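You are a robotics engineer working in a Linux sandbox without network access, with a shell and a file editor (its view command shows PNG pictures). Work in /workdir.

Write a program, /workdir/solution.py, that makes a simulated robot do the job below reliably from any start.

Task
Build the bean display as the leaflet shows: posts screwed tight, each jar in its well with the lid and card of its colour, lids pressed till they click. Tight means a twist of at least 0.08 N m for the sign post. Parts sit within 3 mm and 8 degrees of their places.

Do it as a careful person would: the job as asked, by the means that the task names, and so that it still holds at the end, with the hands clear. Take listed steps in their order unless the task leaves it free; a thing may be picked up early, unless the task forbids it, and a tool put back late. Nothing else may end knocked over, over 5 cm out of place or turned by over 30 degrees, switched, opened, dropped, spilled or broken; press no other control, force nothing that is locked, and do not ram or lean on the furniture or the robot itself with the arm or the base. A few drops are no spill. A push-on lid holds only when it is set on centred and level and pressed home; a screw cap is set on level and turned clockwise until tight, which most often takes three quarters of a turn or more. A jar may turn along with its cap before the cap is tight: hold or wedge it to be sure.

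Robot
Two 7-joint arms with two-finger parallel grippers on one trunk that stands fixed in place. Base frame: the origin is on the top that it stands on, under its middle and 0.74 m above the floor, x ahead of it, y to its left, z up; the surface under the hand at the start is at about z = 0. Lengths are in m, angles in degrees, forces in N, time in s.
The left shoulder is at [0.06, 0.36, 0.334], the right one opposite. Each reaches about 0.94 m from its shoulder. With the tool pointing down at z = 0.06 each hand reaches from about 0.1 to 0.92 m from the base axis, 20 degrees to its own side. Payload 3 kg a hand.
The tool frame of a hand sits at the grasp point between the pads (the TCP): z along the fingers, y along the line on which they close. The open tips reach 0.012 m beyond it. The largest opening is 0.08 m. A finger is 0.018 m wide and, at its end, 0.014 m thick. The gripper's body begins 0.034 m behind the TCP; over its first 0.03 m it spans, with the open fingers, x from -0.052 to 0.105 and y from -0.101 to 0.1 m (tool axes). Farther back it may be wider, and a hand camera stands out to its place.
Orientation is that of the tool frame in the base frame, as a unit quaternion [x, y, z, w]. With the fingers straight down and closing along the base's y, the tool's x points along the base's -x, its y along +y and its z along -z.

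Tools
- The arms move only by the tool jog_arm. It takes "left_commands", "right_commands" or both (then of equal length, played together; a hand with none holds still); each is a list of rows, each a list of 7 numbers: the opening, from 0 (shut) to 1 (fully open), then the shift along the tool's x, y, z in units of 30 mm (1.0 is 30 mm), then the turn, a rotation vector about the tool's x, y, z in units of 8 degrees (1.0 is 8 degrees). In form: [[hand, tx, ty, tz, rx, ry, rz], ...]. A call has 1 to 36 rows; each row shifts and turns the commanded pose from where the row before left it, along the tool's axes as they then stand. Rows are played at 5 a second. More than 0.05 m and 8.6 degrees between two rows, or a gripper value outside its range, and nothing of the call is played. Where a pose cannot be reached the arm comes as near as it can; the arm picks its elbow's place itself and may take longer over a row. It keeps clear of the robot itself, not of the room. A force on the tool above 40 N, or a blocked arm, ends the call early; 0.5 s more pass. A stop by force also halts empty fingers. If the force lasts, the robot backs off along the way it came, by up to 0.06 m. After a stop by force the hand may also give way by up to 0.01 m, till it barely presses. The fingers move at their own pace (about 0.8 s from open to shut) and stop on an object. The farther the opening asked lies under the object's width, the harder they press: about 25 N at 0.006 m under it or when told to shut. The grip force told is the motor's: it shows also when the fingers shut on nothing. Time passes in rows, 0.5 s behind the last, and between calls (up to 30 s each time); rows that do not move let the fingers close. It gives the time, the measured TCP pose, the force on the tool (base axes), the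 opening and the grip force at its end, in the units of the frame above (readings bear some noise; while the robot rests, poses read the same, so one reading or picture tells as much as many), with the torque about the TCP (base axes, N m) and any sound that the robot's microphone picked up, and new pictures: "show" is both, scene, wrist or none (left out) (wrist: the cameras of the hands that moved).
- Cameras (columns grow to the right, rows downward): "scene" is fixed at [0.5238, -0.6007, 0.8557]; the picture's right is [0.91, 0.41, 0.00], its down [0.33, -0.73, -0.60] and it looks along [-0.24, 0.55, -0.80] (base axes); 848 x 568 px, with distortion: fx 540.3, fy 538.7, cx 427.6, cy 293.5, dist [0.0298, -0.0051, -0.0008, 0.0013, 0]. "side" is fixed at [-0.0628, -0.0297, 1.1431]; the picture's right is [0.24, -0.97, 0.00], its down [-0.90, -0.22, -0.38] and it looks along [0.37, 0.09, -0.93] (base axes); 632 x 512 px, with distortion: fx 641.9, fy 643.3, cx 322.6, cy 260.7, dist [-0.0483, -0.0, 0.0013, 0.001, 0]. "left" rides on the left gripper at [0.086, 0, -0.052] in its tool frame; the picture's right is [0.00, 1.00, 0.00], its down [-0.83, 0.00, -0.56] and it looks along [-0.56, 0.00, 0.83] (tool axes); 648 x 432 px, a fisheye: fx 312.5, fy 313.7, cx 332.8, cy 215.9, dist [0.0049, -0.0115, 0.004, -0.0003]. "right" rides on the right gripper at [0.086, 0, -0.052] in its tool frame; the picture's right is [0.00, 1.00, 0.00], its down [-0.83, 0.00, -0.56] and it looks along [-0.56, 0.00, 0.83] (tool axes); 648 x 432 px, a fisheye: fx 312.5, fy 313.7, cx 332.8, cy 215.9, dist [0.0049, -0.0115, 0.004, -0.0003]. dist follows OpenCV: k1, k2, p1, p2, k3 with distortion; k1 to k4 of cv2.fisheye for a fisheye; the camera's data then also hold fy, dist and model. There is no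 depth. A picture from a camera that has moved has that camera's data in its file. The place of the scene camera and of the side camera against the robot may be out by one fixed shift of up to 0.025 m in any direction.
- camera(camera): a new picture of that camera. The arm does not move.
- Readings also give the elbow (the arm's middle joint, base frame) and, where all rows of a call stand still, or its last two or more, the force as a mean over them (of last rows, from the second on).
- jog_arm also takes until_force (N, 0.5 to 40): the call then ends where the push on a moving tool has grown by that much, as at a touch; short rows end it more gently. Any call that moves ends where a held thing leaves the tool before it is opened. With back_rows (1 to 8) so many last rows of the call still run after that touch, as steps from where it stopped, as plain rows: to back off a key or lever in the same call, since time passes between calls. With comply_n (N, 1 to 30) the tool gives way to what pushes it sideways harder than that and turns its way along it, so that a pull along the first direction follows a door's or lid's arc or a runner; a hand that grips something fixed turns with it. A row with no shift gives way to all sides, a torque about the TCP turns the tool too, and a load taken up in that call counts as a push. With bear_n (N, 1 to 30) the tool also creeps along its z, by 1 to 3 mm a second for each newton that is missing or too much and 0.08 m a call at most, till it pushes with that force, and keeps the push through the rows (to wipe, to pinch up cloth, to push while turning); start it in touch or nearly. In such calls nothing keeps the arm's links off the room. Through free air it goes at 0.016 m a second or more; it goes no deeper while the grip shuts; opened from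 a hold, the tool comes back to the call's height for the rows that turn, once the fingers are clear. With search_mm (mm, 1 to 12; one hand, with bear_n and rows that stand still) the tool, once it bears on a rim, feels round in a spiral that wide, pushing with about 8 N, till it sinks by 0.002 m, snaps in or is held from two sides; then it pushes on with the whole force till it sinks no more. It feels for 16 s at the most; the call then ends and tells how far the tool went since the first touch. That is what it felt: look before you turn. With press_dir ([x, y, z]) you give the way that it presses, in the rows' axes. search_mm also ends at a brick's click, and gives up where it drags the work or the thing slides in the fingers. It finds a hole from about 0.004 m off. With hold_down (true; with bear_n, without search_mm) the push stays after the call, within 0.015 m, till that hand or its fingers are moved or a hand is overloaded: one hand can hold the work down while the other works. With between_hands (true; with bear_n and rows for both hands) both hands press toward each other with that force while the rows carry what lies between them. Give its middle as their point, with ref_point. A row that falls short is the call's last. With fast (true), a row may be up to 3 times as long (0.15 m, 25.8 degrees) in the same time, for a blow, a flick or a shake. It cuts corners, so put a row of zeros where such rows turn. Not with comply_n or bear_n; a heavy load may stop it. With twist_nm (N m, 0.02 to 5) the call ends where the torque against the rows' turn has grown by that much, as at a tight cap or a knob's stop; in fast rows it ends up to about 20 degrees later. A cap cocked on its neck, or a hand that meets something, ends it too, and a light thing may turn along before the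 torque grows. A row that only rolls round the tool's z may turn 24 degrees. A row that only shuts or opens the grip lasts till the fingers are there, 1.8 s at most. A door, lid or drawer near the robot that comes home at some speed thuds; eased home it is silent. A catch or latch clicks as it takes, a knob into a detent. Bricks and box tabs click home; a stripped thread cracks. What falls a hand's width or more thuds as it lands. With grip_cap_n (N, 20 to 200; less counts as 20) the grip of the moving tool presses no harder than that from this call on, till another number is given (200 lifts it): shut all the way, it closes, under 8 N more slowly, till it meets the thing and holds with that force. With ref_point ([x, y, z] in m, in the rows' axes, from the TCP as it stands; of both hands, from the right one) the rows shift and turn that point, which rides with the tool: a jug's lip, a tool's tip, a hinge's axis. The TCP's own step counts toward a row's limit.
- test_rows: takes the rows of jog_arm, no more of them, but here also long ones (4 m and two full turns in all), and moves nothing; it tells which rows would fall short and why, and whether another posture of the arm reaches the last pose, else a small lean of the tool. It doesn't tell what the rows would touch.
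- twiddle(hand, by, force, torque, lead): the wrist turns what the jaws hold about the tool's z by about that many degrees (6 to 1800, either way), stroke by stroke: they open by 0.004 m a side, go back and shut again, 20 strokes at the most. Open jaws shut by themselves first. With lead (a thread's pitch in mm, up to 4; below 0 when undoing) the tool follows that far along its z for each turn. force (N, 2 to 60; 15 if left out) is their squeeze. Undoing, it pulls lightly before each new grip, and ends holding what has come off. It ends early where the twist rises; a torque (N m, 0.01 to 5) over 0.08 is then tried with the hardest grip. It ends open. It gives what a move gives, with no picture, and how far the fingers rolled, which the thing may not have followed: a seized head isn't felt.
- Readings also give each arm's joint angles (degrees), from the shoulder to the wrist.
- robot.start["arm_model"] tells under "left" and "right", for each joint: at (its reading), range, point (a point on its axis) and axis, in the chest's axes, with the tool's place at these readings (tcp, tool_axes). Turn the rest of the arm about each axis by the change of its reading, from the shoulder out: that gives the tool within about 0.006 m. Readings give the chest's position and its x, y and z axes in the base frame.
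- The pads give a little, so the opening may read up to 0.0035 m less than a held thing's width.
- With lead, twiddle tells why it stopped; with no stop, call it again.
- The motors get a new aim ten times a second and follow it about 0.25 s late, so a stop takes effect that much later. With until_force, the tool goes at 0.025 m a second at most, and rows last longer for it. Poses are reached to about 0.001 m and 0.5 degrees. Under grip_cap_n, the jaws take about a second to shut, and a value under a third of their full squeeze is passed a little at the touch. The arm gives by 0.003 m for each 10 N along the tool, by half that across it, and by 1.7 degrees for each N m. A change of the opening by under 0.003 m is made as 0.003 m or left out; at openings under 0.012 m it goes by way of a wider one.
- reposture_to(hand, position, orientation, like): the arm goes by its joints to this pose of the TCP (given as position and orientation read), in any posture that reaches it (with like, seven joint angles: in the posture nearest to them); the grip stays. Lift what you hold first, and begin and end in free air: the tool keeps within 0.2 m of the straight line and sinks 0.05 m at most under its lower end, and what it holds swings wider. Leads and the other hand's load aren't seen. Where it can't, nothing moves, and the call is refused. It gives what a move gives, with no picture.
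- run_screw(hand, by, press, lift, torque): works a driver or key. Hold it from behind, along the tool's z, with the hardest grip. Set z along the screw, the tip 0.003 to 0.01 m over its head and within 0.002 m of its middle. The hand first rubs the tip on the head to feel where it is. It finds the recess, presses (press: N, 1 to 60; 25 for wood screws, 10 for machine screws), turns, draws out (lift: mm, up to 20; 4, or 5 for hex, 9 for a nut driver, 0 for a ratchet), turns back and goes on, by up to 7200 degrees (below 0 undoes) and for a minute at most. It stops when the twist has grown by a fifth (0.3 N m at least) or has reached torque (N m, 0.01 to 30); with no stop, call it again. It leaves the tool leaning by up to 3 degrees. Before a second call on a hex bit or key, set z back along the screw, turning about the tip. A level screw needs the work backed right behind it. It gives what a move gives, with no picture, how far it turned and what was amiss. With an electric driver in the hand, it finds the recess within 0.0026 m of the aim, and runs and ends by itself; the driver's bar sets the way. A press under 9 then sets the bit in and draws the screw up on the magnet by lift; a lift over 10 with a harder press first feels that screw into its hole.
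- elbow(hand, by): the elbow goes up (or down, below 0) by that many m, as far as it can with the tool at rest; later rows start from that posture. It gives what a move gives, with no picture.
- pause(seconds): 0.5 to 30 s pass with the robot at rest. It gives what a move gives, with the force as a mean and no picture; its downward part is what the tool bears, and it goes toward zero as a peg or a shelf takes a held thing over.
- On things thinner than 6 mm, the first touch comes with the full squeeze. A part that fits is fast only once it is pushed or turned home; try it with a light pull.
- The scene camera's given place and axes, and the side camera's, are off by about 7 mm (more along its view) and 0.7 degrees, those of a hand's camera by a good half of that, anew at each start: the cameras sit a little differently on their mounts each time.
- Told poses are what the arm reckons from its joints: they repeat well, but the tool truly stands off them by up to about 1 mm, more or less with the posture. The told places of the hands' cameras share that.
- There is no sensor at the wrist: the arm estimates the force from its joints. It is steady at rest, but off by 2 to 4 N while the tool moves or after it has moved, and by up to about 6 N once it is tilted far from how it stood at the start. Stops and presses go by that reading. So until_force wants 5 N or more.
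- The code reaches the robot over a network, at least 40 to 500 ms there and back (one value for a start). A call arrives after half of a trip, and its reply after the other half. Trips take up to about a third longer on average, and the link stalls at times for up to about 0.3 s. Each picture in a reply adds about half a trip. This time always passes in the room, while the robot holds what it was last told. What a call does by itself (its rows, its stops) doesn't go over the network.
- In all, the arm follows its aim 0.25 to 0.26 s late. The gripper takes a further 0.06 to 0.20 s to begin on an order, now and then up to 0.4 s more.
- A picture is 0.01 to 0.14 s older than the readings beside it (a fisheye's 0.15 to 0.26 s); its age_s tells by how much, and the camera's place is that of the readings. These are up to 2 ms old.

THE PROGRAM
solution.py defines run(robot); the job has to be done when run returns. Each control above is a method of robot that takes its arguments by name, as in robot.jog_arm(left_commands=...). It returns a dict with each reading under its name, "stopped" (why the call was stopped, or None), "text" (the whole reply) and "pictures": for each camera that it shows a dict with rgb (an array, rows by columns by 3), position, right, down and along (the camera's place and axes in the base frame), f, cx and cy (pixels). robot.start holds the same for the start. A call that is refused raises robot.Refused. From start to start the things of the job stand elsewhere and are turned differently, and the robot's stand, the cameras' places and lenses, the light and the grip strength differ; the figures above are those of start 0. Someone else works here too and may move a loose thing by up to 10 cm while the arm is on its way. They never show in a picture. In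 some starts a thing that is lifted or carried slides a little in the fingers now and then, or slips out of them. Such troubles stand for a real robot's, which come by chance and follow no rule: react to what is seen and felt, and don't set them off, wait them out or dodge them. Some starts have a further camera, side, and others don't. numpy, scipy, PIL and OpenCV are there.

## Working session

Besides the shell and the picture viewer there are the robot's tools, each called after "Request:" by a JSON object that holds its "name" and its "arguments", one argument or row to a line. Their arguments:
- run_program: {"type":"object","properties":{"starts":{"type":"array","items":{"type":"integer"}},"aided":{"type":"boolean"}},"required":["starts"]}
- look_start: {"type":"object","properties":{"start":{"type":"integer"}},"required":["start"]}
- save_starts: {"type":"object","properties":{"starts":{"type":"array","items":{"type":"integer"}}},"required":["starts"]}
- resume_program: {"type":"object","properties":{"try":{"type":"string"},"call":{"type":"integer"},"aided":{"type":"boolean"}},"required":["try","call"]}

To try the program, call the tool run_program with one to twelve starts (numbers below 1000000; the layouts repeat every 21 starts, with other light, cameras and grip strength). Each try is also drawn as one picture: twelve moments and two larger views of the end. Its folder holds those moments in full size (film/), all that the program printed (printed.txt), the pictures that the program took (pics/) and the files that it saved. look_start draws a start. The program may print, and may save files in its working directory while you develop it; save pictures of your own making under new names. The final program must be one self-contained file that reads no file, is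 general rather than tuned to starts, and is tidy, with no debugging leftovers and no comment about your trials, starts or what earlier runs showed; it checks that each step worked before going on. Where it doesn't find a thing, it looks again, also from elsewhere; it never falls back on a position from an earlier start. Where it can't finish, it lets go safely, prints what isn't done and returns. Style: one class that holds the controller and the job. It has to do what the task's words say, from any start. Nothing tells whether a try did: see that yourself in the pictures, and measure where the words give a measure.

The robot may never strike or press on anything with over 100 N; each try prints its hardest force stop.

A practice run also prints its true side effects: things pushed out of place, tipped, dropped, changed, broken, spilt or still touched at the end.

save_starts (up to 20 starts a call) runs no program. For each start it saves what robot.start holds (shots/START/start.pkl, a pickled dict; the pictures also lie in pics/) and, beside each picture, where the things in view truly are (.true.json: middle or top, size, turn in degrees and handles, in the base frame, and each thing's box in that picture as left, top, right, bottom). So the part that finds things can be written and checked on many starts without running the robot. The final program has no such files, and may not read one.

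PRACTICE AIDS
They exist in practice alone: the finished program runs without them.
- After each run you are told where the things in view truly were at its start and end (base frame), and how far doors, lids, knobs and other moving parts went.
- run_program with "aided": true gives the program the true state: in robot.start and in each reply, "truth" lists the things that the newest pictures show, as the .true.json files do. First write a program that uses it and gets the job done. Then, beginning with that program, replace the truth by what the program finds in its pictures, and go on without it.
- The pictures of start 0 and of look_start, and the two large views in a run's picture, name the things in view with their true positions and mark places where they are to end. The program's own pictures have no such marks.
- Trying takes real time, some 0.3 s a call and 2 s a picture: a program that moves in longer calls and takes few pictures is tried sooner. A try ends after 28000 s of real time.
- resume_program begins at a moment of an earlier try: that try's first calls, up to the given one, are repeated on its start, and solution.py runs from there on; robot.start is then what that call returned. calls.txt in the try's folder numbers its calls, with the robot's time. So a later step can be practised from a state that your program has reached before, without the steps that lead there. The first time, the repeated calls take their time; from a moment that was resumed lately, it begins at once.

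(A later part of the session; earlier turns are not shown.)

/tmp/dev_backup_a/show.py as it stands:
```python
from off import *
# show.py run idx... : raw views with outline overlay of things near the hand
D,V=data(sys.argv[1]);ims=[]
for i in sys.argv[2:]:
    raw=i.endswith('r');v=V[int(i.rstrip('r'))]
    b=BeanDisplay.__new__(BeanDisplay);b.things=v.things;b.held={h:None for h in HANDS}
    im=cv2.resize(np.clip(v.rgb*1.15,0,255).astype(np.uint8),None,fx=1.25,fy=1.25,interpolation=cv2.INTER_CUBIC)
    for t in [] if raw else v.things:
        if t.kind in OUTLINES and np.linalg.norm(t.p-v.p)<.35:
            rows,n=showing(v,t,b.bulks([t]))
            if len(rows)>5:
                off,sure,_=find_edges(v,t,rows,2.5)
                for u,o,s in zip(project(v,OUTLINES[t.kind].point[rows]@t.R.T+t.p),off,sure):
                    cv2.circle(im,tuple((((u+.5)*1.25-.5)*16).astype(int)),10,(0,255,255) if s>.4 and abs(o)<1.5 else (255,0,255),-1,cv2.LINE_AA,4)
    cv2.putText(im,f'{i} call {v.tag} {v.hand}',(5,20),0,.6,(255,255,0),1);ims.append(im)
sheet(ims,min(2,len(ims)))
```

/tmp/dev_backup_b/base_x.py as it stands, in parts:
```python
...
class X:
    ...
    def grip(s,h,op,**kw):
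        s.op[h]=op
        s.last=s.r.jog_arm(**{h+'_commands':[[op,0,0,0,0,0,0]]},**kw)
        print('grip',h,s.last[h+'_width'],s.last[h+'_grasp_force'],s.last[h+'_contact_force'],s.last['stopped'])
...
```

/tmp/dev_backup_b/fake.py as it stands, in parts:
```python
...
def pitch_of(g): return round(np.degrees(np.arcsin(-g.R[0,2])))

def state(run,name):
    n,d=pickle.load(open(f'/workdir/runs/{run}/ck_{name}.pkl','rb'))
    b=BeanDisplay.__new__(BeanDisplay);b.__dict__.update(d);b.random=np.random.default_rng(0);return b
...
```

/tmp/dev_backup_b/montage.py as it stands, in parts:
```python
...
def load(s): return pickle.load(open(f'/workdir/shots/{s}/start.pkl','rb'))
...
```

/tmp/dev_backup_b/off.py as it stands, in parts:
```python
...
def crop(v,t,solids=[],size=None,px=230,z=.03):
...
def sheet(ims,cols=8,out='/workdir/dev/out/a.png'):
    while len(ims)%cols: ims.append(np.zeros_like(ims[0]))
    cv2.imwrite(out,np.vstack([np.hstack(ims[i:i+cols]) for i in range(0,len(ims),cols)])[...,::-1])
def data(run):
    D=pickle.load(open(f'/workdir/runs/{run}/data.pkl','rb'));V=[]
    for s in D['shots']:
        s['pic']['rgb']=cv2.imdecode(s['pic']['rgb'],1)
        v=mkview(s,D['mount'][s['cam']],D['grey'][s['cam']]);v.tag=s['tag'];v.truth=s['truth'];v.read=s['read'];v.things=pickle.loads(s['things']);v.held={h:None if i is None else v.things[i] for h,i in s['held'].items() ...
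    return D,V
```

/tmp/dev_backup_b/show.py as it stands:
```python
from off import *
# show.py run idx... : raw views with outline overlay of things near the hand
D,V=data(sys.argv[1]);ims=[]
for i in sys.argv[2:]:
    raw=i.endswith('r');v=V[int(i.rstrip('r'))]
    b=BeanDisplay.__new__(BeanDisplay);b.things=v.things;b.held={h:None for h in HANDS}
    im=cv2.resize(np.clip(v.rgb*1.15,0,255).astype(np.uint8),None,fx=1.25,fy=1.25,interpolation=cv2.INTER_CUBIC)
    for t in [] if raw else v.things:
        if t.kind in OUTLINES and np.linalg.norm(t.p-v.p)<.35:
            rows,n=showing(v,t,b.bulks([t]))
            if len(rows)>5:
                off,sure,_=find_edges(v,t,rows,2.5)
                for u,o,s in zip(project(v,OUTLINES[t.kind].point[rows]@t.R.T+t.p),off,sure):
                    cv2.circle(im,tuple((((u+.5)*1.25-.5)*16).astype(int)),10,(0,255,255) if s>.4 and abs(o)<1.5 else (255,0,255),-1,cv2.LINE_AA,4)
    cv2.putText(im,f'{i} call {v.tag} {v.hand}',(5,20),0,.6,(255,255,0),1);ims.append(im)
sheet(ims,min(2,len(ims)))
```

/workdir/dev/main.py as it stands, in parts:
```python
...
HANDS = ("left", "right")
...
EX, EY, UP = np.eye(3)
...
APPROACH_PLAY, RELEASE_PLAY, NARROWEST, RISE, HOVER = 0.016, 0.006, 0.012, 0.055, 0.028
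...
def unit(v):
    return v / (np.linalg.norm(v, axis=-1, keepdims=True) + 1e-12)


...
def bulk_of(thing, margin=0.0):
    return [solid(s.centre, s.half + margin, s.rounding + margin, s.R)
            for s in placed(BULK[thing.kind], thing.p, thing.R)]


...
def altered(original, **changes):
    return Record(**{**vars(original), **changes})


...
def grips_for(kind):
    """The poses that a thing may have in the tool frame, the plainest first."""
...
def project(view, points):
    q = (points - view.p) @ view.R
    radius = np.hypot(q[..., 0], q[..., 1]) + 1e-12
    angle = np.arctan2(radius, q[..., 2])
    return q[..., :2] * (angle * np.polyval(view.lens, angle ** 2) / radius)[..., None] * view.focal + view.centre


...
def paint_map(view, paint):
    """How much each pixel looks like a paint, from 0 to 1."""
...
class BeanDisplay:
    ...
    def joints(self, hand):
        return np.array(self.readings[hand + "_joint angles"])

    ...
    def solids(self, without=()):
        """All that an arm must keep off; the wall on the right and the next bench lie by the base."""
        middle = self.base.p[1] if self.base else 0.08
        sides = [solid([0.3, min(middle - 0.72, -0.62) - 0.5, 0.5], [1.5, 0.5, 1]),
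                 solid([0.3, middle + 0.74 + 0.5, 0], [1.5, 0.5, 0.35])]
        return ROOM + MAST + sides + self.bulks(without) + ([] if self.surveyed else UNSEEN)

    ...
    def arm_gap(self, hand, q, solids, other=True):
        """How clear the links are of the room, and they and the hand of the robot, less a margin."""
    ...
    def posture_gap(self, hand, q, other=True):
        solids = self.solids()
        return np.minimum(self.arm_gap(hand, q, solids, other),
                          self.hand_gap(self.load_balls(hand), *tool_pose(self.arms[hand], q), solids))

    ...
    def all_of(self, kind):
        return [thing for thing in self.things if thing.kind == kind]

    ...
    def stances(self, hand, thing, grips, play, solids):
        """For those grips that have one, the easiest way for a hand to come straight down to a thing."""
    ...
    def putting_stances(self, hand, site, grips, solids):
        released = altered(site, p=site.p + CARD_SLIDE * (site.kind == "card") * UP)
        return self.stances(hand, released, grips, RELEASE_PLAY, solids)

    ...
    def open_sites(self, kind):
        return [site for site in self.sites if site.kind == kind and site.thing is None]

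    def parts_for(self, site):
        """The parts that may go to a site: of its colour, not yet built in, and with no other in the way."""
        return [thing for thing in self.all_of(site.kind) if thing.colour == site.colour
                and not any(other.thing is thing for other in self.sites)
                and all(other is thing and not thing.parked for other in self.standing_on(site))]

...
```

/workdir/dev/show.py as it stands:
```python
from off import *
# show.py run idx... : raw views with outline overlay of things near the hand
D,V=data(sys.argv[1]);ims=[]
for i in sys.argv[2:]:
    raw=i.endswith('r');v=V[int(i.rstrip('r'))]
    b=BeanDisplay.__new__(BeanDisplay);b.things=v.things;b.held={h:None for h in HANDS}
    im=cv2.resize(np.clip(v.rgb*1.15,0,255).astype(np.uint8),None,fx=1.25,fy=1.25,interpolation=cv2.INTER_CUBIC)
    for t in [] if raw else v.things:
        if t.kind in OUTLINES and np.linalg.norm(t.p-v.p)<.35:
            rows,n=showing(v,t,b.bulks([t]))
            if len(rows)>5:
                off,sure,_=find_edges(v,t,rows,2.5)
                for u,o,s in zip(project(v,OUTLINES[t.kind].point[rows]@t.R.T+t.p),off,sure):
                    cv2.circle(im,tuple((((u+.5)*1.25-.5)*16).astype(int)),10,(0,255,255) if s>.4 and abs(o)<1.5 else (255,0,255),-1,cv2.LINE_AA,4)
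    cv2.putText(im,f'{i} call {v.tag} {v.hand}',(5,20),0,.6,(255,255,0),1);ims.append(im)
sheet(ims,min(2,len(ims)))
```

View /workdir/dev/out/b.png

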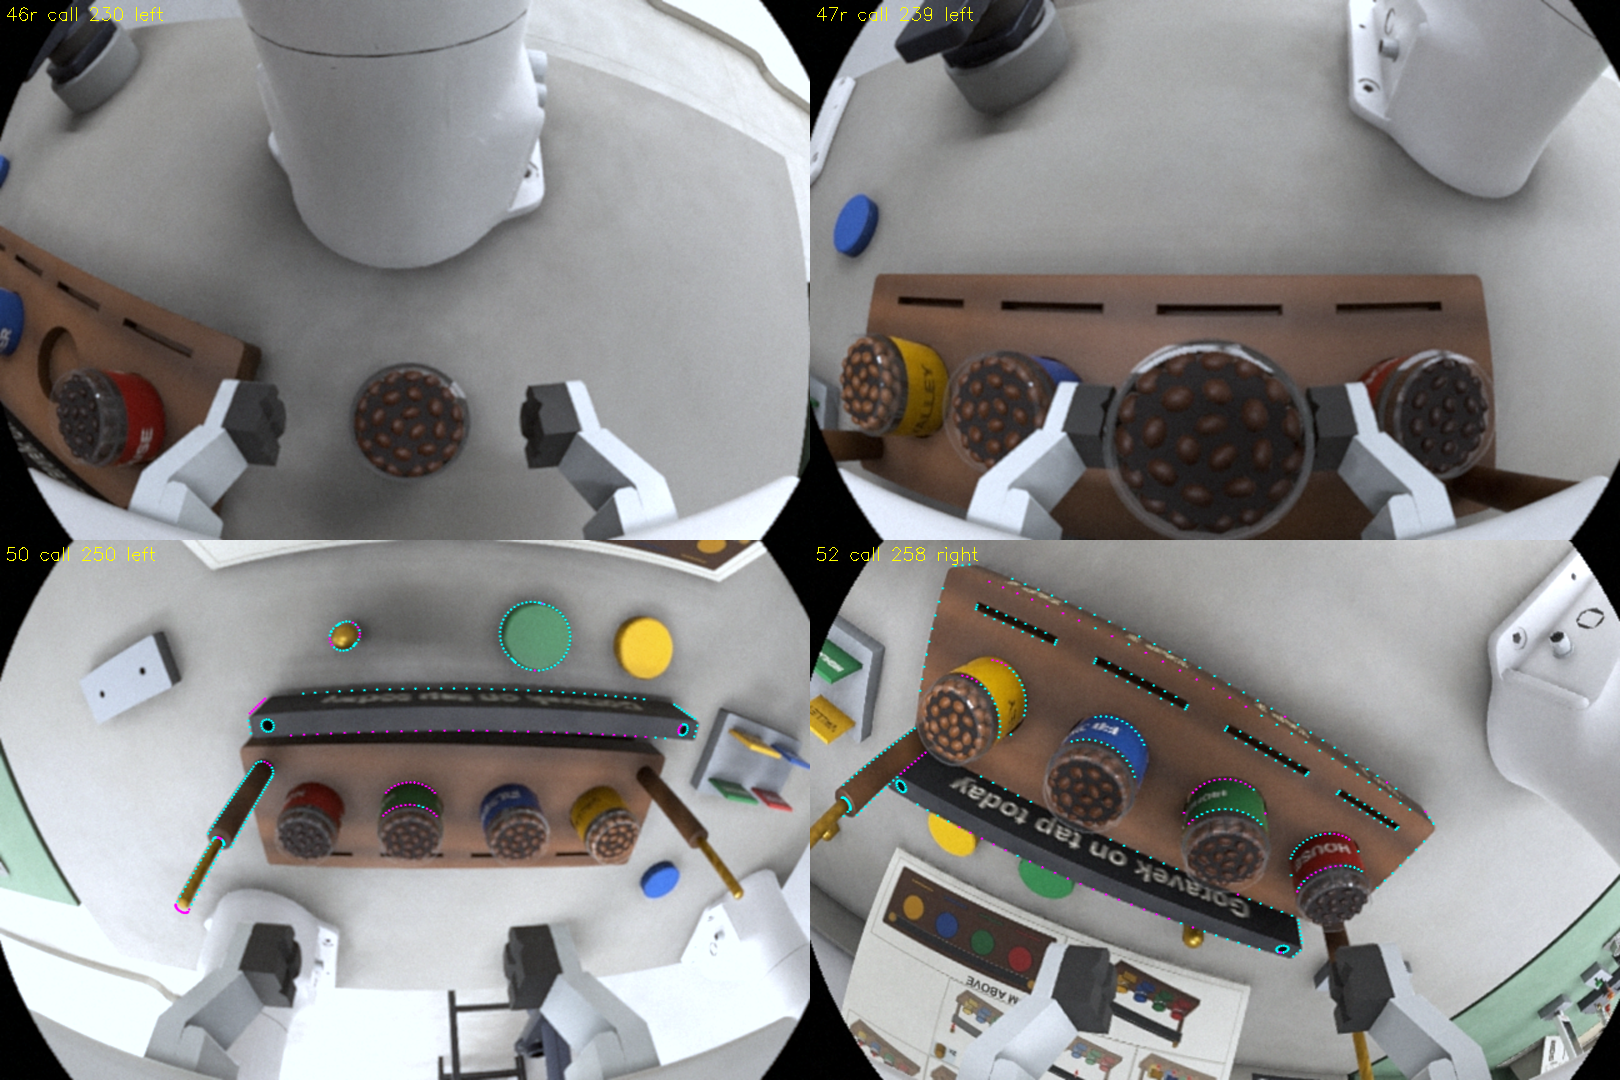

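View /workdir/dev/out/a.png

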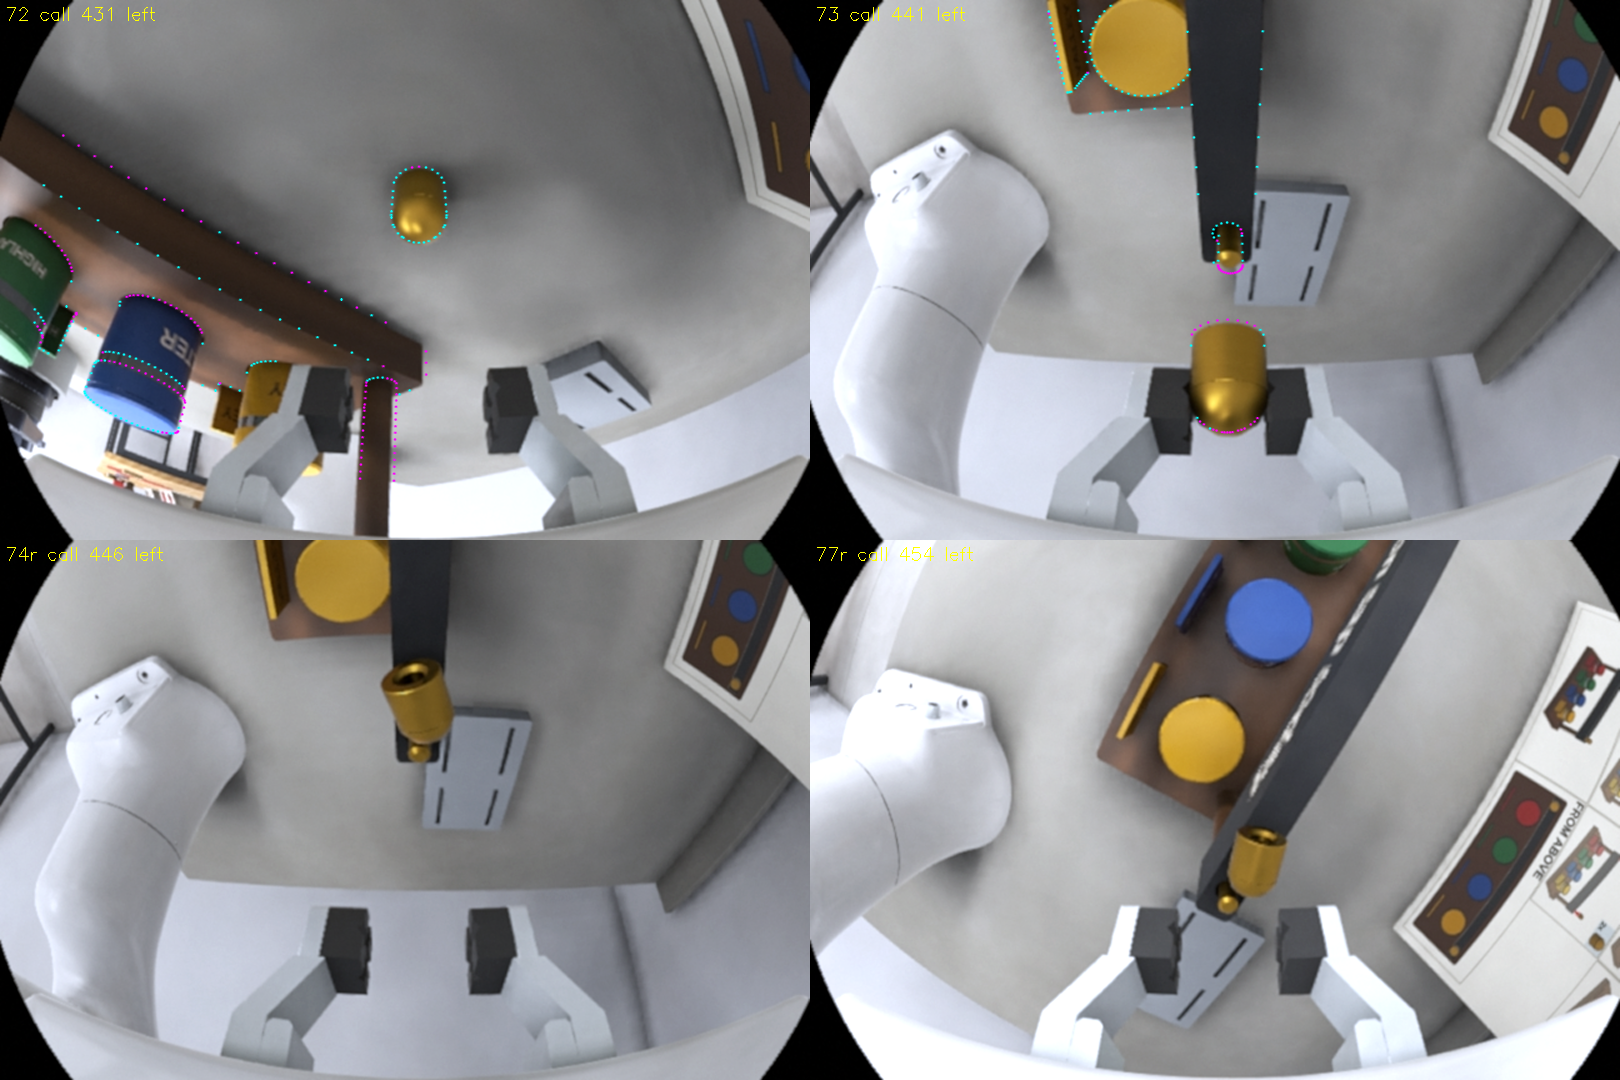

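```bash
cd /workdir/runs; f() { cut -c1-180 $1/log.txt | awk '/== .* card/{n++} n>=1' | grep -v '^  File\|^    [a-z~^]\|^  *[~^]*$'; }; echo 25; f 027_start25 | head -42; echo 30;  f 027_start30 | head -30
```

```text
25
-- ckpt 267 == blue card [ 335.6 -521.6    5. ] -> [ 208.8 -212.6   13.8] right pitch 30 grip [ 0. 22. 44.] cost 6.5 t=718 cpu=61
      #49 confirms blue card m1.00 c1.00 d[-0.4 -0.5  0. ] r[ 0.    0.   -0.22]
      #50 track_base base m0.98 c0.20 d[0.  0.3 0. ] r[ 0.    0.   -0.09]
      #50 sight_load blue card m0.56 c0.70 d[-0.2  0.5 -0.5] r[ 0.6   0.02 -0.01]
      #50 sight_load blue card m0.78 c0.68 d[-0.5  6.7 -2.6] r[ 9.23  0.05 -0.06]
      #51 track_base base m0.93 c0.24 d[-0.1  0.   0. ] r[0.   0.   0.05]
      #51 sight_load blue card m0.80 c0.66 d[ 0.2 -0.2  0. ] r[ 0.2   0.1  -0.05]
      #51 sight_load blue card m0.82 c0.66 d[ 0.   2.6 -0.4] r[ 4.37  0.12 -0.03]
   [289] jog_arm right stopped in row 4 (right hand): FORCE [ 209.5 -188.4   72.1] [-2.5 -0.3 -0.4]
   [290] jog_arm right stopped in row 12 (right hand): it sank and bears again, or is held from two sides [ 208.8 -188.4   63.2] [-2.3 -0.9 -0.9]
       {'clock': 765.8, 'the right tool went since the first touch': [-0.0007, -0.0002, -0.0085]}
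   [292] bear 8 {'search_mm': 3} sank -8.9 went [-0.7  0.  -8.9] F [-2.6 -0.8 -0.9]
   [293] lower True off [-0.2  0.   7. ] F [-2.3 -0.9 -1.1] w 0.0035
      #52 track_base base m0.90 c0.36 d[0.  0.1 0. ] r[0.   0.   0.01]
      #52 sits blue card m0.79 c1.00 d[ 1.  -1.   0.5] r[ 0.23 -1.04 -0.15]
   [301] jog_arm right stopped in row 8 (right hand): FORCE [ 209.4 -214.4   82.9] [-2.5  1.4  1.6]
   [304] bear 14 {} sank -0.4 went [-0.2  0.3  0.2] F [-1.3  0.9  0.9]
   press_home False top 59.8
-- ckpt 305 == blue card [ 208.7 -212.1   13.8] -> [ 208.7 -212.1   13.8] left pitch -15 grip [ -0. -22.  49.] cost 8.0 t=789 cpu=65
      #53 confirms blue card m0.84 c1.00 d[0.6 0.2 0. ] r[ 0.    0.   -0.16]
      #54 track_base base m0.91 c0.22 d[ 0.5 -1.4  0. ] r[ 0.    0.   -0.03]
      #54 sight_load blue card m0.73 c0.39 d[ 0.7 -0.2  0. ] r[-0.07 -0.   -0.  ]
      #54 sight_load blue card m0.91 c0.39 d[ 0.7 -3.9  6.9] r[-4.23  0.02  0.02]
      #55 track_base base m0.95 c0.22 d[-0.2  0.1  0. ] r[ 0.    0.   -0.04]
      #55 sight_load blue card m0.87 c0.41 d[-0.2 -0.2  0.1] r[-0.06  0.02  0.  ]
      #55 sight_load blue card m0.87 c0.41 d[-0.2 -0.7  0. ] r[-0.83  0.02  0.  ]
   [325] jog_arm left stopped in row 7 (left hand): FORCE [ 208.5 -190.3   66.5] [-2.3  1.6  0.4]
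   [325] lower True off [ 0.1 -0.5  8.2] F [-2.3  1.6  0.4] w 0.0032
      #56 track_base base m0.80 c0.32 d[-0.  -0.1  0. ] r[ 0.    0.   -0.03]
      #56 sits blue card m0.87 c1.00 d[0.1 0.4 0.6] r[-0.1   0.07 -0.22]
   [333] jog_arm left stopped in row 8 (left hand): FORCE [ 209.4 -220.7   83.3] [-2.4  1.   0.5]
   [336] bear 14 {} sank -0.4 went [-0.2 -0.3 -0.1] F [-2.7  1.7  2.7]
   press_home False top 59.8
-- ckpt 337 == blue card [ 208.9 -213.5   13.8] -> [ 208.9 -213.5   13.8] left pitch -15 grip [ -0. -22.  49.] cost 7.6 t=852 cpu=69
      #57 confirms blue card m0.88 c1.00 d[0.2 0.2 0. ] r[ 0.   0.  -0.1]
      #58 track_base base m0.92 c0.22 d[ 0.3 -0.2  0. ] r[0.   0.   0.04]
      #58 sight_load blue card m0.83 c0.41 d[ 0.7 -0.2  0.1] r[-0.08 -0.01 -0.02]
      #58 sight_load blue card m0.90 c0.36 d[ 0.7 -2.7  4.3] r[-3.02 -0.03 -0.02]
   [349] lower True off [-0.4  0.2  6.9] F [-2.8  2.6  0.5] w 0.0032
      #59 track_base base m0.82 c0.31 d[0.1 0.4 0. ] r[ 0.    0.   -0.04]
      #59 sits blue card m0.90 c1.00 d[-0.8  0.2  0.6] r[-0.05  0.45 -0.13]
   [357] jog_arm left stopped in row 8 (left hand): FORCE [ 209.6 -219.2   82.3] [-1.5  1.4  0.3]
30
-- ckpt 305 == green card [ 275.1 -311.6    5. ] -> [ 158.1 -106.4   14. ] left pitch 0 grip [  0. -22.  49.] cost 5.0 t=794 cpu=61
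      #58 confirms green card m0.98 c1.00 d[ 0.1 -0.3  0. ] r[0.   0.   0.06]
   TRAVEL FAILED left [ 77.54   4.97   0.   146.16  -0.    28.86 -12.92] from [ 41.   45.5  37.   93.2 -32.6  52.8  -1.7]
   TRAVEL FAILED left [  78.66   10.53    0.    137.99   -0.     31.48 -191.8 ] from [ 41.   45.5  37.   93.2 -32.6  52.8  -1.7]
   TRAVEL FAILED left [ 77.54   4.97   0.   146.16  -0.    28.86 -12.92] from [ 41.   45.5  37.   93.2 -32.6  52.8  -1.7]
   TRAVEL FAILED left [  78.66   10.53    0.    137.99   -0.     31.48 -191.8 ] from [ 41.   45.5  37.   93.2 -32.6  52.8  -1.7]
      #59 track_base base m0.75 c0.04 d[-0.8  0.   0. ] r[ 0.    0.   -0.02]
      #59 sight_load green card m0.81 c0.48 d[ 0.7 -0.5 -0.1] r[0.   0.01 0.01]
      #59 sight_load green card m0.81 c0.48 d[ 0.7 -0.9 -0.4] r[-0.6   0.03  0.01]
   [320] lower True off [0.1 0.2 6.9] F [-1.2  0.4 -0.4] w 0.0032
   CARRY_OUT FAILED
-- ckpt 322 == green card [ 275.2 -311.9    5. ] -> [ 158.1 -106.4   14. ] left pitch 0 grip [ 0. 22. 44.] cost 7.0 t=865 cpu=138
      #60 confirms green card m0.96 c1.00 d[0.2 1.  0. ] r[0.   0.   0.05]
   TRAVEL FAILED left [  15.87   11.67   58.94  145.6   -20.35   29.88 -178.36] from [ 42.7  55.   41.5  80.3 -39.2  59.4   0.5]
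   TRAVEL FAILED left [  15.87   11.67   58.94  145.6   -20.35   29.88 -178.36] from [ 42.7  55.   41.5  80.3 -39.2  59.4   0.5]
   TRAVEL FAILED left [ 78.67  11.24   0.   137.93  -0.    30.83 -11.79] from [ 42.7  55.   41.5  80.3 -39.2  59.4   0.5]
   TRAVEL FAILED left [  15.87   11.67   58.94  145.6   -20.35   29.88 -178.36] from [ 42.7  55.   41.5  80.3 -39.2  59.4   0.5]
      #61 track_base base m0.64 c0.06 d[0.  0.2 0. ] r[0.  0.  0.1]
      #61 sight_load green card m0.90 c0.86 d[ 0.8 -0.   0.2] r[ 0.    0.05 -0.  ]
      #61 sight_load green card m0.90 c0.86 d[0.8 0.2 0.7] r[0.09 0.07 0.01]
   [336] lower True off [ 0.4 -0.   7.7] F [ 0.3 -0.4  0.4] w 0.0032
   CARRY_OUT FAILED
-- ckpt 338 == green card [ 275.3 -310.9    5. ] -> [ 158.1 -106.4   14. ] left pitch -15 grip [-0. 22. 49.] cost 7.8 t=926 cpu=282
      #62 confirms green card m0.96 c1.00 d[-2.6 -1.4  0. ] r[0.   0.   0.06]
   TRAVEL FAILED left [ 20.85  15.4   51.35 145.69 -33.25  12.27  11.04] from [  46.    54.5   39.6   76.   -36.4   77.  -180.8]
   TRAVEL FAILED left [ 20.85  15.4   51.35 145.69 -33.25  12.27  11.04] from [  46.    54.5   39.6   76.   -36.4   77.  -180.8]
   TRAVEL FAILED left [  80.47   10.11   -2.01  135.25   -3.61   49.39 -189.32] from [  46.    54.5   39.6   76.   -36.4   77.  -180.8]
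   TRAVEL FAILED left [ 20.85  15.4   51.35 145.69 -33.25  12.27  11.04] from [  46.    54.5   39.6   76.   -36.4   77.  -180.8]
      #63 track_base base m0.61 c0.22 d[-0.4 -0.5  0. ] r[0.   0.   0.08]
      #63 sight_load green card m0.81 c0.86 d[-1.2  0.7  0.1] r[ 0.33 -0.09 -0.01]
```

```bash
cd /workdir/dev; python3 show.py 027_start25 51 52r 53 54r; python3 - <<'E'
import pickle
D=pickle.load(open('/workdir/runs/027_start25/data.pkl','rb'))
for i in (49,50,51,52,53,54,56):
    print(i,[u for u in D['shots'][i]['truth'] if 'filter coffee card' in u['name']])
E
grep -n 'press_home\|bear 14' ../runs/02[57]*/log.txt | grep -B1 -A1 'bear' | grep -v start25 | cut -c9-140 | head -30
```

```text
49 [{'name': 'filter coffee card', 'centre': [0.335, -0.521, 0.028], 'size': [0.056, 0.004, 0.046], 'yaw': -90.0, 'tilt': 0, 'foot_top_z': [0.005, 0.051]}]
50 [{'name': 'filter coffee card', 'centre': [0.209, -0.214, 0.079], 'size': [0.056, 0.004, 0.046], 'yaw': 90.0, 'tilt': 0, 'foot_top_z': [0.056, 0.102]}]
51 [{'name': 'filter coffee card', 'centre': [0.209, -0.216, 0.083], 'size': [0.056, 0.004, 0.046], 'yaw': 90.0, 'tilt': 9, 'foot_top_z': [0.055, 0.11]}]
52 [{'name': 'filter coffee card', 'centre': [0.209, -0.213, 0.044], 'size': [0.056, 0.004, 0.046], 'yaw': 90.0, 'tilt': 16, 'foot_top_z': [0.014, 0.074]}]
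53 [{'name': 'filter coffee card', 'centre': [0.209, -0.213, 0.044], 'size': [0.056, 0.004, 0.046], 'yaw': 90.0, 'tilt': 16, 'foot_top_z': [0.014, 0.074]}]
54 [{'name': 'filter coffee card', 'centre': [0.209, -0.213, 0.086], 'size': [0.056, 0.004, 0.046], 'yaw': 90.0, 'tilt': 16, 'foot_top_z': [0.056, 0.116]}]
56 [{'name': 'filter coffee card', 'centre': [0.209, -0.212, 0.043], 'size': [0.056, 0.004, 0.046], 'yaw': 90.0, 'tilt': 16, 'foot_top_z': [0.014, 0.073]}]
025_start23/log.txt:227:   press_home True top 60.1
```

View /workdir/dev/out/a.png

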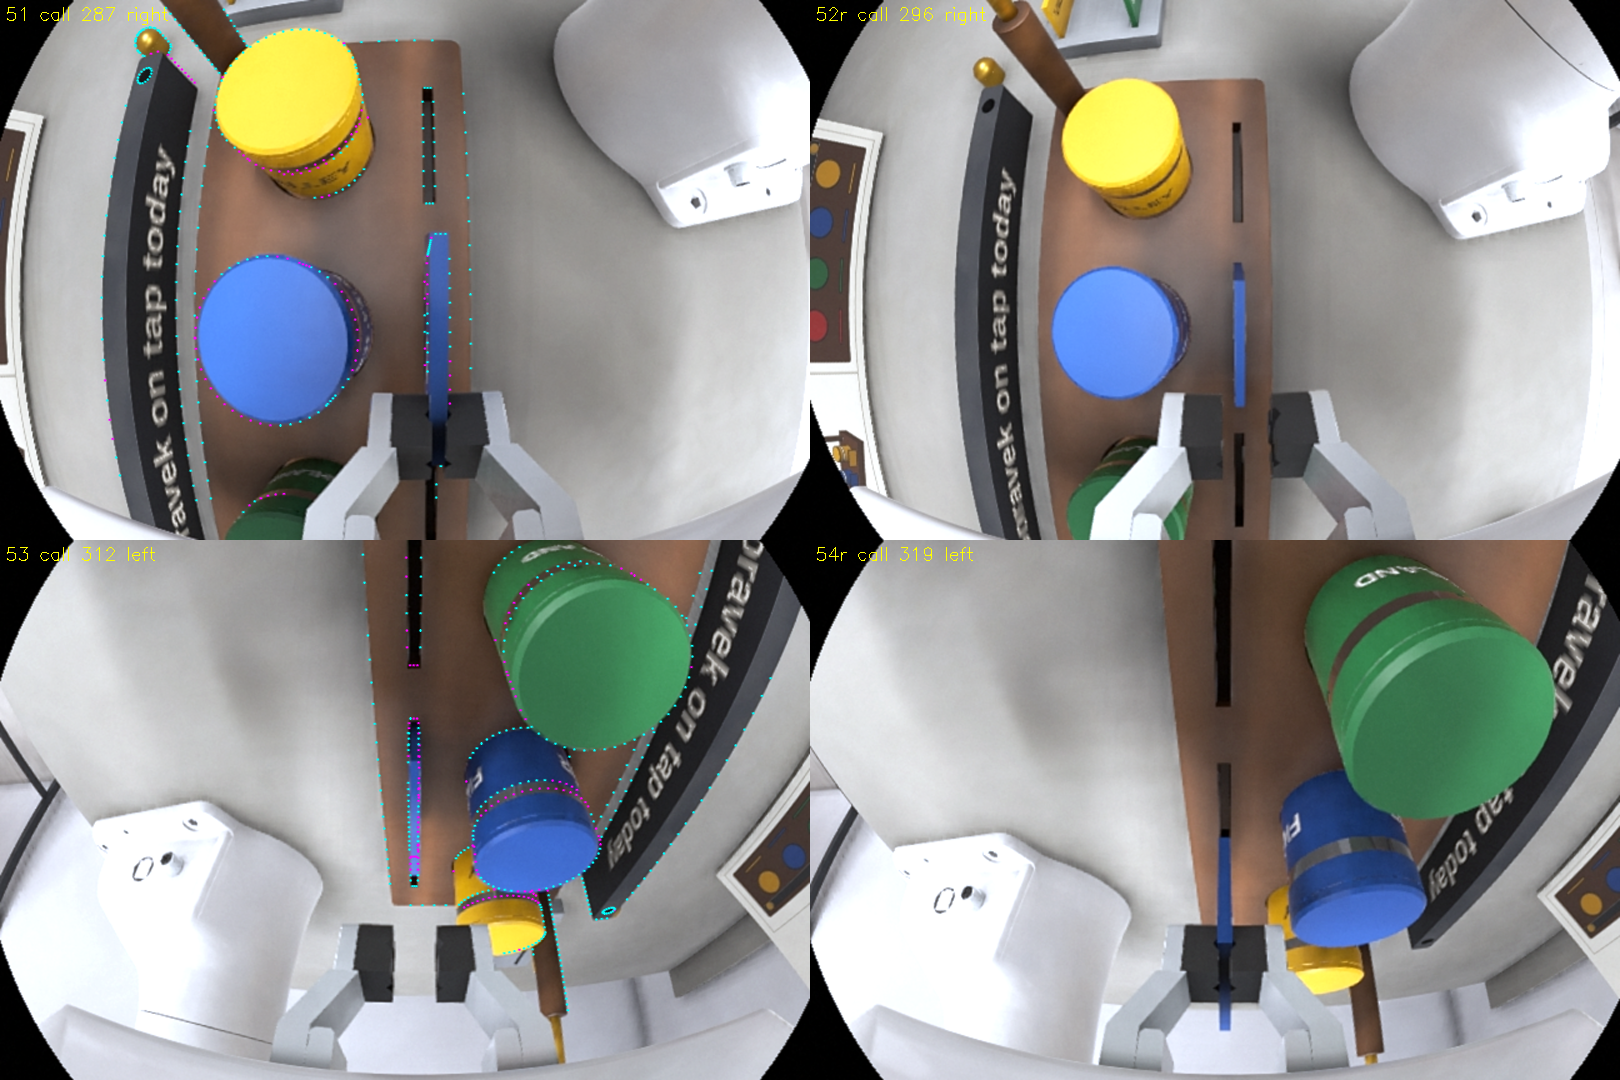

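```bash
cd /workdir/dev; cat > slides.py <<'E'
from off import *
# true in-hand pose vs. the believed grip for every picture with a load
MID={'post':.072,'jar':.031,'lid':.0075,'card':.023,'sign':.0225,'finial':.013}
for run in sys.argv[1:]:
    D=pickle.load(open(f'/workdir/runs/{run}/data.pkl','rb'));out=[];last=None
    for i,s in enumerate(D['shots']):
        k=s['held'].get(s['cam'])
        if k is None or not s['truth']: last=None;continue
        t=pickle.loads(s['things'])[k];c=t.p+t.R[:,2]*MID[t.kind]
        T=[u for u in s['truth'] if u['name'].split()[-1]==t.kind]
        if not T: continue
        u=min(T,key=lambda u:np.linalg.norm(u['centre']-c));d=u['centre']-c
        if np.linalg.norm(d)<.05 and (np.linalg.norm(d)>.0025 or u['tilt']>1): out.append(f'{i}{"" if last==k else "*"}:{t.kind}{(d*1000).round().astype(int)}t{u["tilt"]}')
        last=k
    print(run,' '.join(out[:14]))
E
python3 slides.py $(cd ../runs; ls -d 025_* 027_*) | sed 's/  */ /g'; cd ../runs;  grep -H 'left the tool\|thud\|40 N' 025_*/log.txt 027_*/log.txt | cut -c1-200
```

```text
025_start14 
025_start21 56:lid[ 6 -8 3]t5 57:lid[-4 -7 4]t26 58:lid[-2 -8 4]t25 59:lid[-8 0 3]t25 60:lid[ 1 -1 -1]t2 64:card[ 1 -1 5]t0
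025_start22 80:finial[-1 0 2]t9
025_start23 26:post[ 1 -4 3]t3 27:post[4 1 4]t3 28:post[-2 4 4]t3
027_start24 
027_start25 51:card[ 0 -4 4]t9 54*:card[ 0 -1 7]t16 55:card[-1 0 0]t12 58*:card[0 3 6]t15 61*:card[0 3 7]t16 64*:card[0 2 7]t15 67*:card[0 2 7]t15 70*:card[0 2 6]t15 73*:card[0 1 6]t15 76*:card[0 2 7]t16 79*:card[0 2 7]t15 82*:card[0 3 6]t15 85*:card[0 2 6]t15 88*:card[0 3 7]t15
027_start26 
027_start27 46*:lid[ 0 0 -5]t3 47:lid[ 0 0 -1]t3 59*:card[ 0 1 -2]t4 62*:card[ 0 -6 -8]t16 63:card[ 0 -4 -6]t13 64:card[ 0 -1 -1]t8 66*:card[ 0 -3 11]t13 68*:card[ 0 -2 6]t13 69:card[-1 -2 1]t14 71*:card[ 0 -2 7]t12 72:card[ 0 -4 1]t14 74*:card[ 0 -2 6]t12 75:card[ 0 -3 0]t14 77*:card[ 0 -1 7]t12
027_start28 
027_start29 
027_start30 77*:card[ 0 -3 6]t12
027_start32 
027_start36 
027_start38 
027_start39 
027_start41 24:post[-4 -2 1]t4 25:post[ 4 -6 2]t6 47*:lid[0 0 0]t3 53*:card[ -1 -2 -12]t4 54:card[ 1 1 -10]t1
027_start25/log.txt:   [455] jog_arm left stopped in row 1 (left hand): the force on the tool passed its limit at 40 N (the readings are from after the stop) [ 210.2 -219.3   82.5] [-3.5  2.2  0.9]
027_start36/log.txt:   [180] jog_arm left stopped in row 11 (left hand): the held thing left the tool [291.8 432.  112.8] [ 0.4 -0.4  0.3]
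027_start38/log.txt:   [324] jog_arm left stopped in row 12 (left hand): the force on the tool passed its limit at 40 N (the readings are from after the stop) [208.1  23.2  72. ] [-0.5  1.2  0.7]
027_start41/log.txt:   [444] jog_arm right stopped in row 6 (right hand): the held thing left the tool [359.4  50.1  79.2] [-0.2  0.4 -0.1]
027_start41/log.txt:   [515] reposture_to left stopped (left hand): the held thing left the tool [414.2   0.5 169.1] [ 0.3 -0.8  0.9]
027_start41/log.txt:   [515] heard thud
```

```bash
cd /workdir/dev
cat > t.py <<'E'
from fake import *
b=state('027_start30','305');b.robot=None
print(b.base.p,[b.joints(h) for h in HANDS])
for s in b.open_sites('card'):
    t=b.parts_for(s)[0];sol=b.solids([t])
    print(t.colour,(t.p*1000).round(),(s.p*1000).round())
    for h in HANDS:
        f=lambda L:[f"{-pitch_of(x.grip)}/{int(round(1000*(x.grip.R.T@x.grip.p)[1]))}:{x.cost:.1f}" for x in sorted(L,key=lambda x:x.cost)][:7]
        print('  take',h,*f(b.stances(h,t,grips_for('card'),APPROACH_PLAY,sol+bulk_of(t))))
        print('  put',h,*f(b.putting_stances(h,s,grips_for('card'),sol)))
D=pickle.load(open('/workdir/runs/027_start30/data.pkl','rb'))
b.readings.update(D['shots'][59]['read']);b.things=pickle.loads(D['shots'][59]['things']);b.held['left']=b.things[D['shots'][59]['held']['left']]
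b.base=b.all_of('base')[0]
b.readings['left_joint angles']=[41,45.5,37,93.2,-32.6,52.8,-1.7]
print(b.joints('right'))
for g in ([41,45.5,37,93.2,-32.6,52.8,-1.7],[77.54,4.97,0,146.16,0,28.86,-12.92],[78.66,10.53,0,137.99,0,31.48,-191.8]):
    q=np.array([g]);print(b.posture_gap('left',q),b.posture_gap('left',q,False),b.arm_gap('left',q,b.solids(),False))
E
OMP_NUM_THREADS=1 timeout 560 python3 t.py; sed -n '/== yellow card/,$p' ../runs/027_start26/log.txt | cut -c1-250 | head -5;  sed -n '/== yellow card/,$p' ../runs/027_start28/log.txt | cut -c1-250 | head -5
```

```text
[ 0.21 -0.06  0.  ] [array([ 19.2, -35. ,   0.5,  95.1,   0.4,  84.9,  -0.1]), array([ 61.6,   5.5,  19. , 145.9, -69.7,  47. , -41. ])]
red [ 273. -392.    5.] [159.  62.  14.]
  take left -15/-22:1.7 15/22:1.9 0/22:2.2 0/22:2.2 0/-22:2.4 0/-22:2.4
  put left -15/-22:7.5 15/22:8.1
  take right 52/-22:1.2 52/-22:1.2 52/-12:1.3 52/-12:1.4 52/0:1.7 52/0:1.7 52/12:2.3
  put right -15/-22:5.7 15/22:5.8
green [ 275. -312.    5.] [159. -22.  14.]
  take left 0/22:0.8 0/22:0.8 0/0:1.0 0/0:1.0 0/12:1.1 0/12:1.1 15/12:1.1
  put left 30/-22:1.8 -30/22:1.8 15/-22:2.5 30/-22:2.5 -30/22:2.6 -15/22:2.8 15/-22:3.2
  take right
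  put right -15/22:4.8 -15/22:5.0 15/-22:5.2 15/-22:5.4
blue [ 329. -394.    5.] [ 158. -106.   14.]
  take left -15/12:0.7 0/22:0.8 0/22:0.8 -15/-12:0.9 0/12:0.9 -15/-22:0.9 -15/-22:0.9
  put left 15/-22:1.7 -15/22:2.0 15/-22:2.3 -15/22:2.5 0/-22:2.6 0/22:2.7 15/22:3.7
  take right 52/-22:1.0 52/-22:1.0 52/-12:1.0 52/-12:1.0 42/-22:1.0 42/-22:1.0 52/0:1.0
  put right 15/-22:1.8 -15/22:2.1 -30/22:2.2 30/-22:2.3 15/-22:2.4 -15/22:2.6 -30/22:3.3
yellow [ 331. -314.    5.] [ 157. -190.   14.]
  take left 0/22:0.6 0/22:0.6 0/12:0.6 0/12:0.6 0/0:0.6 0/0:0.6 0/-12:0.6
  put left -15/22:1.8 15/-22:2.2 -15/22:2.3 0/22:2.6 -30/22:2.7 15/-22:2.8 0/-22:3.0
  take right 42/22:1.6 42/22:1.8 30/12:1.9 30/12:1.9 30/22:2.1 30/22:2.3 -42/22:2.8
  put right -30/22:2.7 30/-22:2.8 30/-22:3.4 -30/22:3.5 42/-22:3.5 42/-12:4.0 -42/22:4.0
[ 61.6   5.5  19.  145.9 -69.7  47.  -41. ]
[0.02] [0.02] [0.05]
[-0.11] [0.02] [0.03]
[-0.1] [0.02] [0.04]
-- ckpt 361 == yellow card [ 385.  -411.3    5. ] -> [ 206.9 -295.5   14.1] right pitch 42 grip [ 0. 22. 49.] cost 12.0 t=998 cpu=63
      #60 confirms yellow card m0.89 c1.00 d[-0.  -0.1  0. ] r[0.   0.   0.06]
   [375] REFUSED reposture_to it found no way there; nothing moved right [119.55 -67.81 -81.49 169.37 -64.53 109.82  18.23] [ 0.21 -0.27  0.14] from [ 42.8 -20.1  -1.6  70.1  -1.4  85.    0.7] [ 75.9 -50.5 -51.5 154.1 -31.1 111.6  18.8]
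   [376] REFUSED reposture_to it found no way there; nothing moved right [119.55 -67.81 -81.49 169.37 -64.53 109.82  18.23] [ 0.21 -0.27  0.14] from [ 42.8 -20.1  -1.6  70.1  -1.4  84.9   0.7] [ 99.3 -61.9 -67.8 161.5 -48.8 112.8  20.2]
   [377] REFUSED reposture_to it found no way there; nothing moved right [119.55 -67.81 -81.49 169.37 -64.53 109.82  18.23] [ 0.21 -0.27  0.14] from [ 42.8 -20.1  -1.6  70.1  -1.4  85.    0.7] [107.1 -59.3 -72.2 166.  -54.8 106.6  16.1]
-- ckpt 337 == yellow card [ 457.2 -446.8    5. ] -> [ 208.6 -294.4   14. ] right pitch 42 grip [ 0. 22. 49.] cost 12.4 t=814 cpu=61
      #58 confirms yellow card m0.97 c1.00 d[-0.1 -0.2  0. ] r[ 0.    0.   -0.04]
   [352] REFUSED reposture_to it found no way there; nothing moved right [120.24 -68.6  -81.72 169.4  -65.39 110.69  17.66] [ 0.21 -0.27  0.14] from [-39.6 -39.9  -0.3 134.9  -0.2  85.1   0.1] [ 94.9 -60.4 -67.  159.9 -44.8 111.6  22.5]
   [353] REFUSED reposture_to it found no way there; nothing moved right [120.24 -68.6  -81.72 169.4  -65.39 110.69  17.66] [ 0.21 -0.27  0.14] from [-39.6 -39.9  -0.4 134.9  -0.2  85.1   0.1] [105.1 -59.  -71.8 165.4 -53.4 106.4  17.1]
   [354] REFUSED reposture_to it found no way there; nothing moved right [120.24 -68.6  -81.72 169.4  -65.39 110.69  17.66] [ 0.21 -0.27  0.14] from [-39.6 -39.9  -0.3 134.9  -0.2  85.1   0.1] [111.1 -57.9 -74.6 167.9 -57.4 103.7  14.7]
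```

```bash
cd /workdir/dev; cat > t.py <<'E'
from off import *
D,V=data('027_start32')
ims=[]
for i in (50,51,52,53):
    v=V[i];t=[t for t in v.things if t.kind=='jar' and t.colour=='green'][0]
    ims.append(crop(v,t,[],.04,380,.035))
    m=paint_map(v,'green');w=altered(v,rgb=np.repeat(m[...,None],3,2)*190)
    c=project(v,t.p+.035*UP);d=np.linalg.norm(v.p-t.p);r=.04*312/d;px=380
    sc=px/(2*r);M=np.array([[sc,0,px/2-c[0]*sc],[0,sc,px/2-c[1]*sc]])
    ims.append(cv2.warpAffine(w.rgb.astype(np.uint8),M,(px,px)))
    u=project(v,t.p+.03*UP+.0254*unit((v.p-t.p)*[1,1,0])).round().astype(int);print([x[u[1],u[0]] for x in v.maps['hsv']],v.rgb[u[1],u[0]])
print([u for u in V[52].truth if 'highland coffee jar' in u['name']],t.p)
sheet(ims,4)
D,V=data('027_start39')
ims=[]
for i in (70,73):
    v=V[i];t=min([t for t in v.things if t.kind=='post'],key=lambda t:np.linalg.norm(t.p-v.p));ims.append(crop(v,altered(t,kind='pin'),[],.014,380,.147))
for i in (19,22):
    v=V[i];t=min([t for t in v.things if t.kind=='post'],key=lambda t:np.linalg.norm(t.p-v.p));ims.append(crop(v,t,[],.02,380,.14))
for i in (27,30,36,40):
    v=V[i];t=min([t for t in v.things if t.kind=='post'],key=lambda t:np.linalg.norm(t.p-v.p));ims.append(crop(v,t,[],.04,380,.12))
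sheet(ims,4,'out/b.png')
E
python3 t.py
```

```text
[np.float32(113.61713), np.float32(0.47461033), np.float32(38.774498)] [21.08 38.   19.66]
[np.float32(113.913704), np.float32(0.1616637), np.float32(49.61558)] [44.69 52.   43.96]
[np.float32(126.756424), np.float32(0.12474019), np.float32(110.78428)] [103.31 116.   105.19]
[np.float32(105.00965), np.float32(0.19002782), np.float32(48.24715)] [46.34 52.   43.56]
[{'name': 'highland coffee jar', 'centre': [0.262, 0.173, 0.045], 'size': [0.051, 0.051, 0.062], 'yaw': 167.0, 'tilt': 0, 'foot_top_z': [0.014, 0.076]}] [0.26 0.17 0.01]
```

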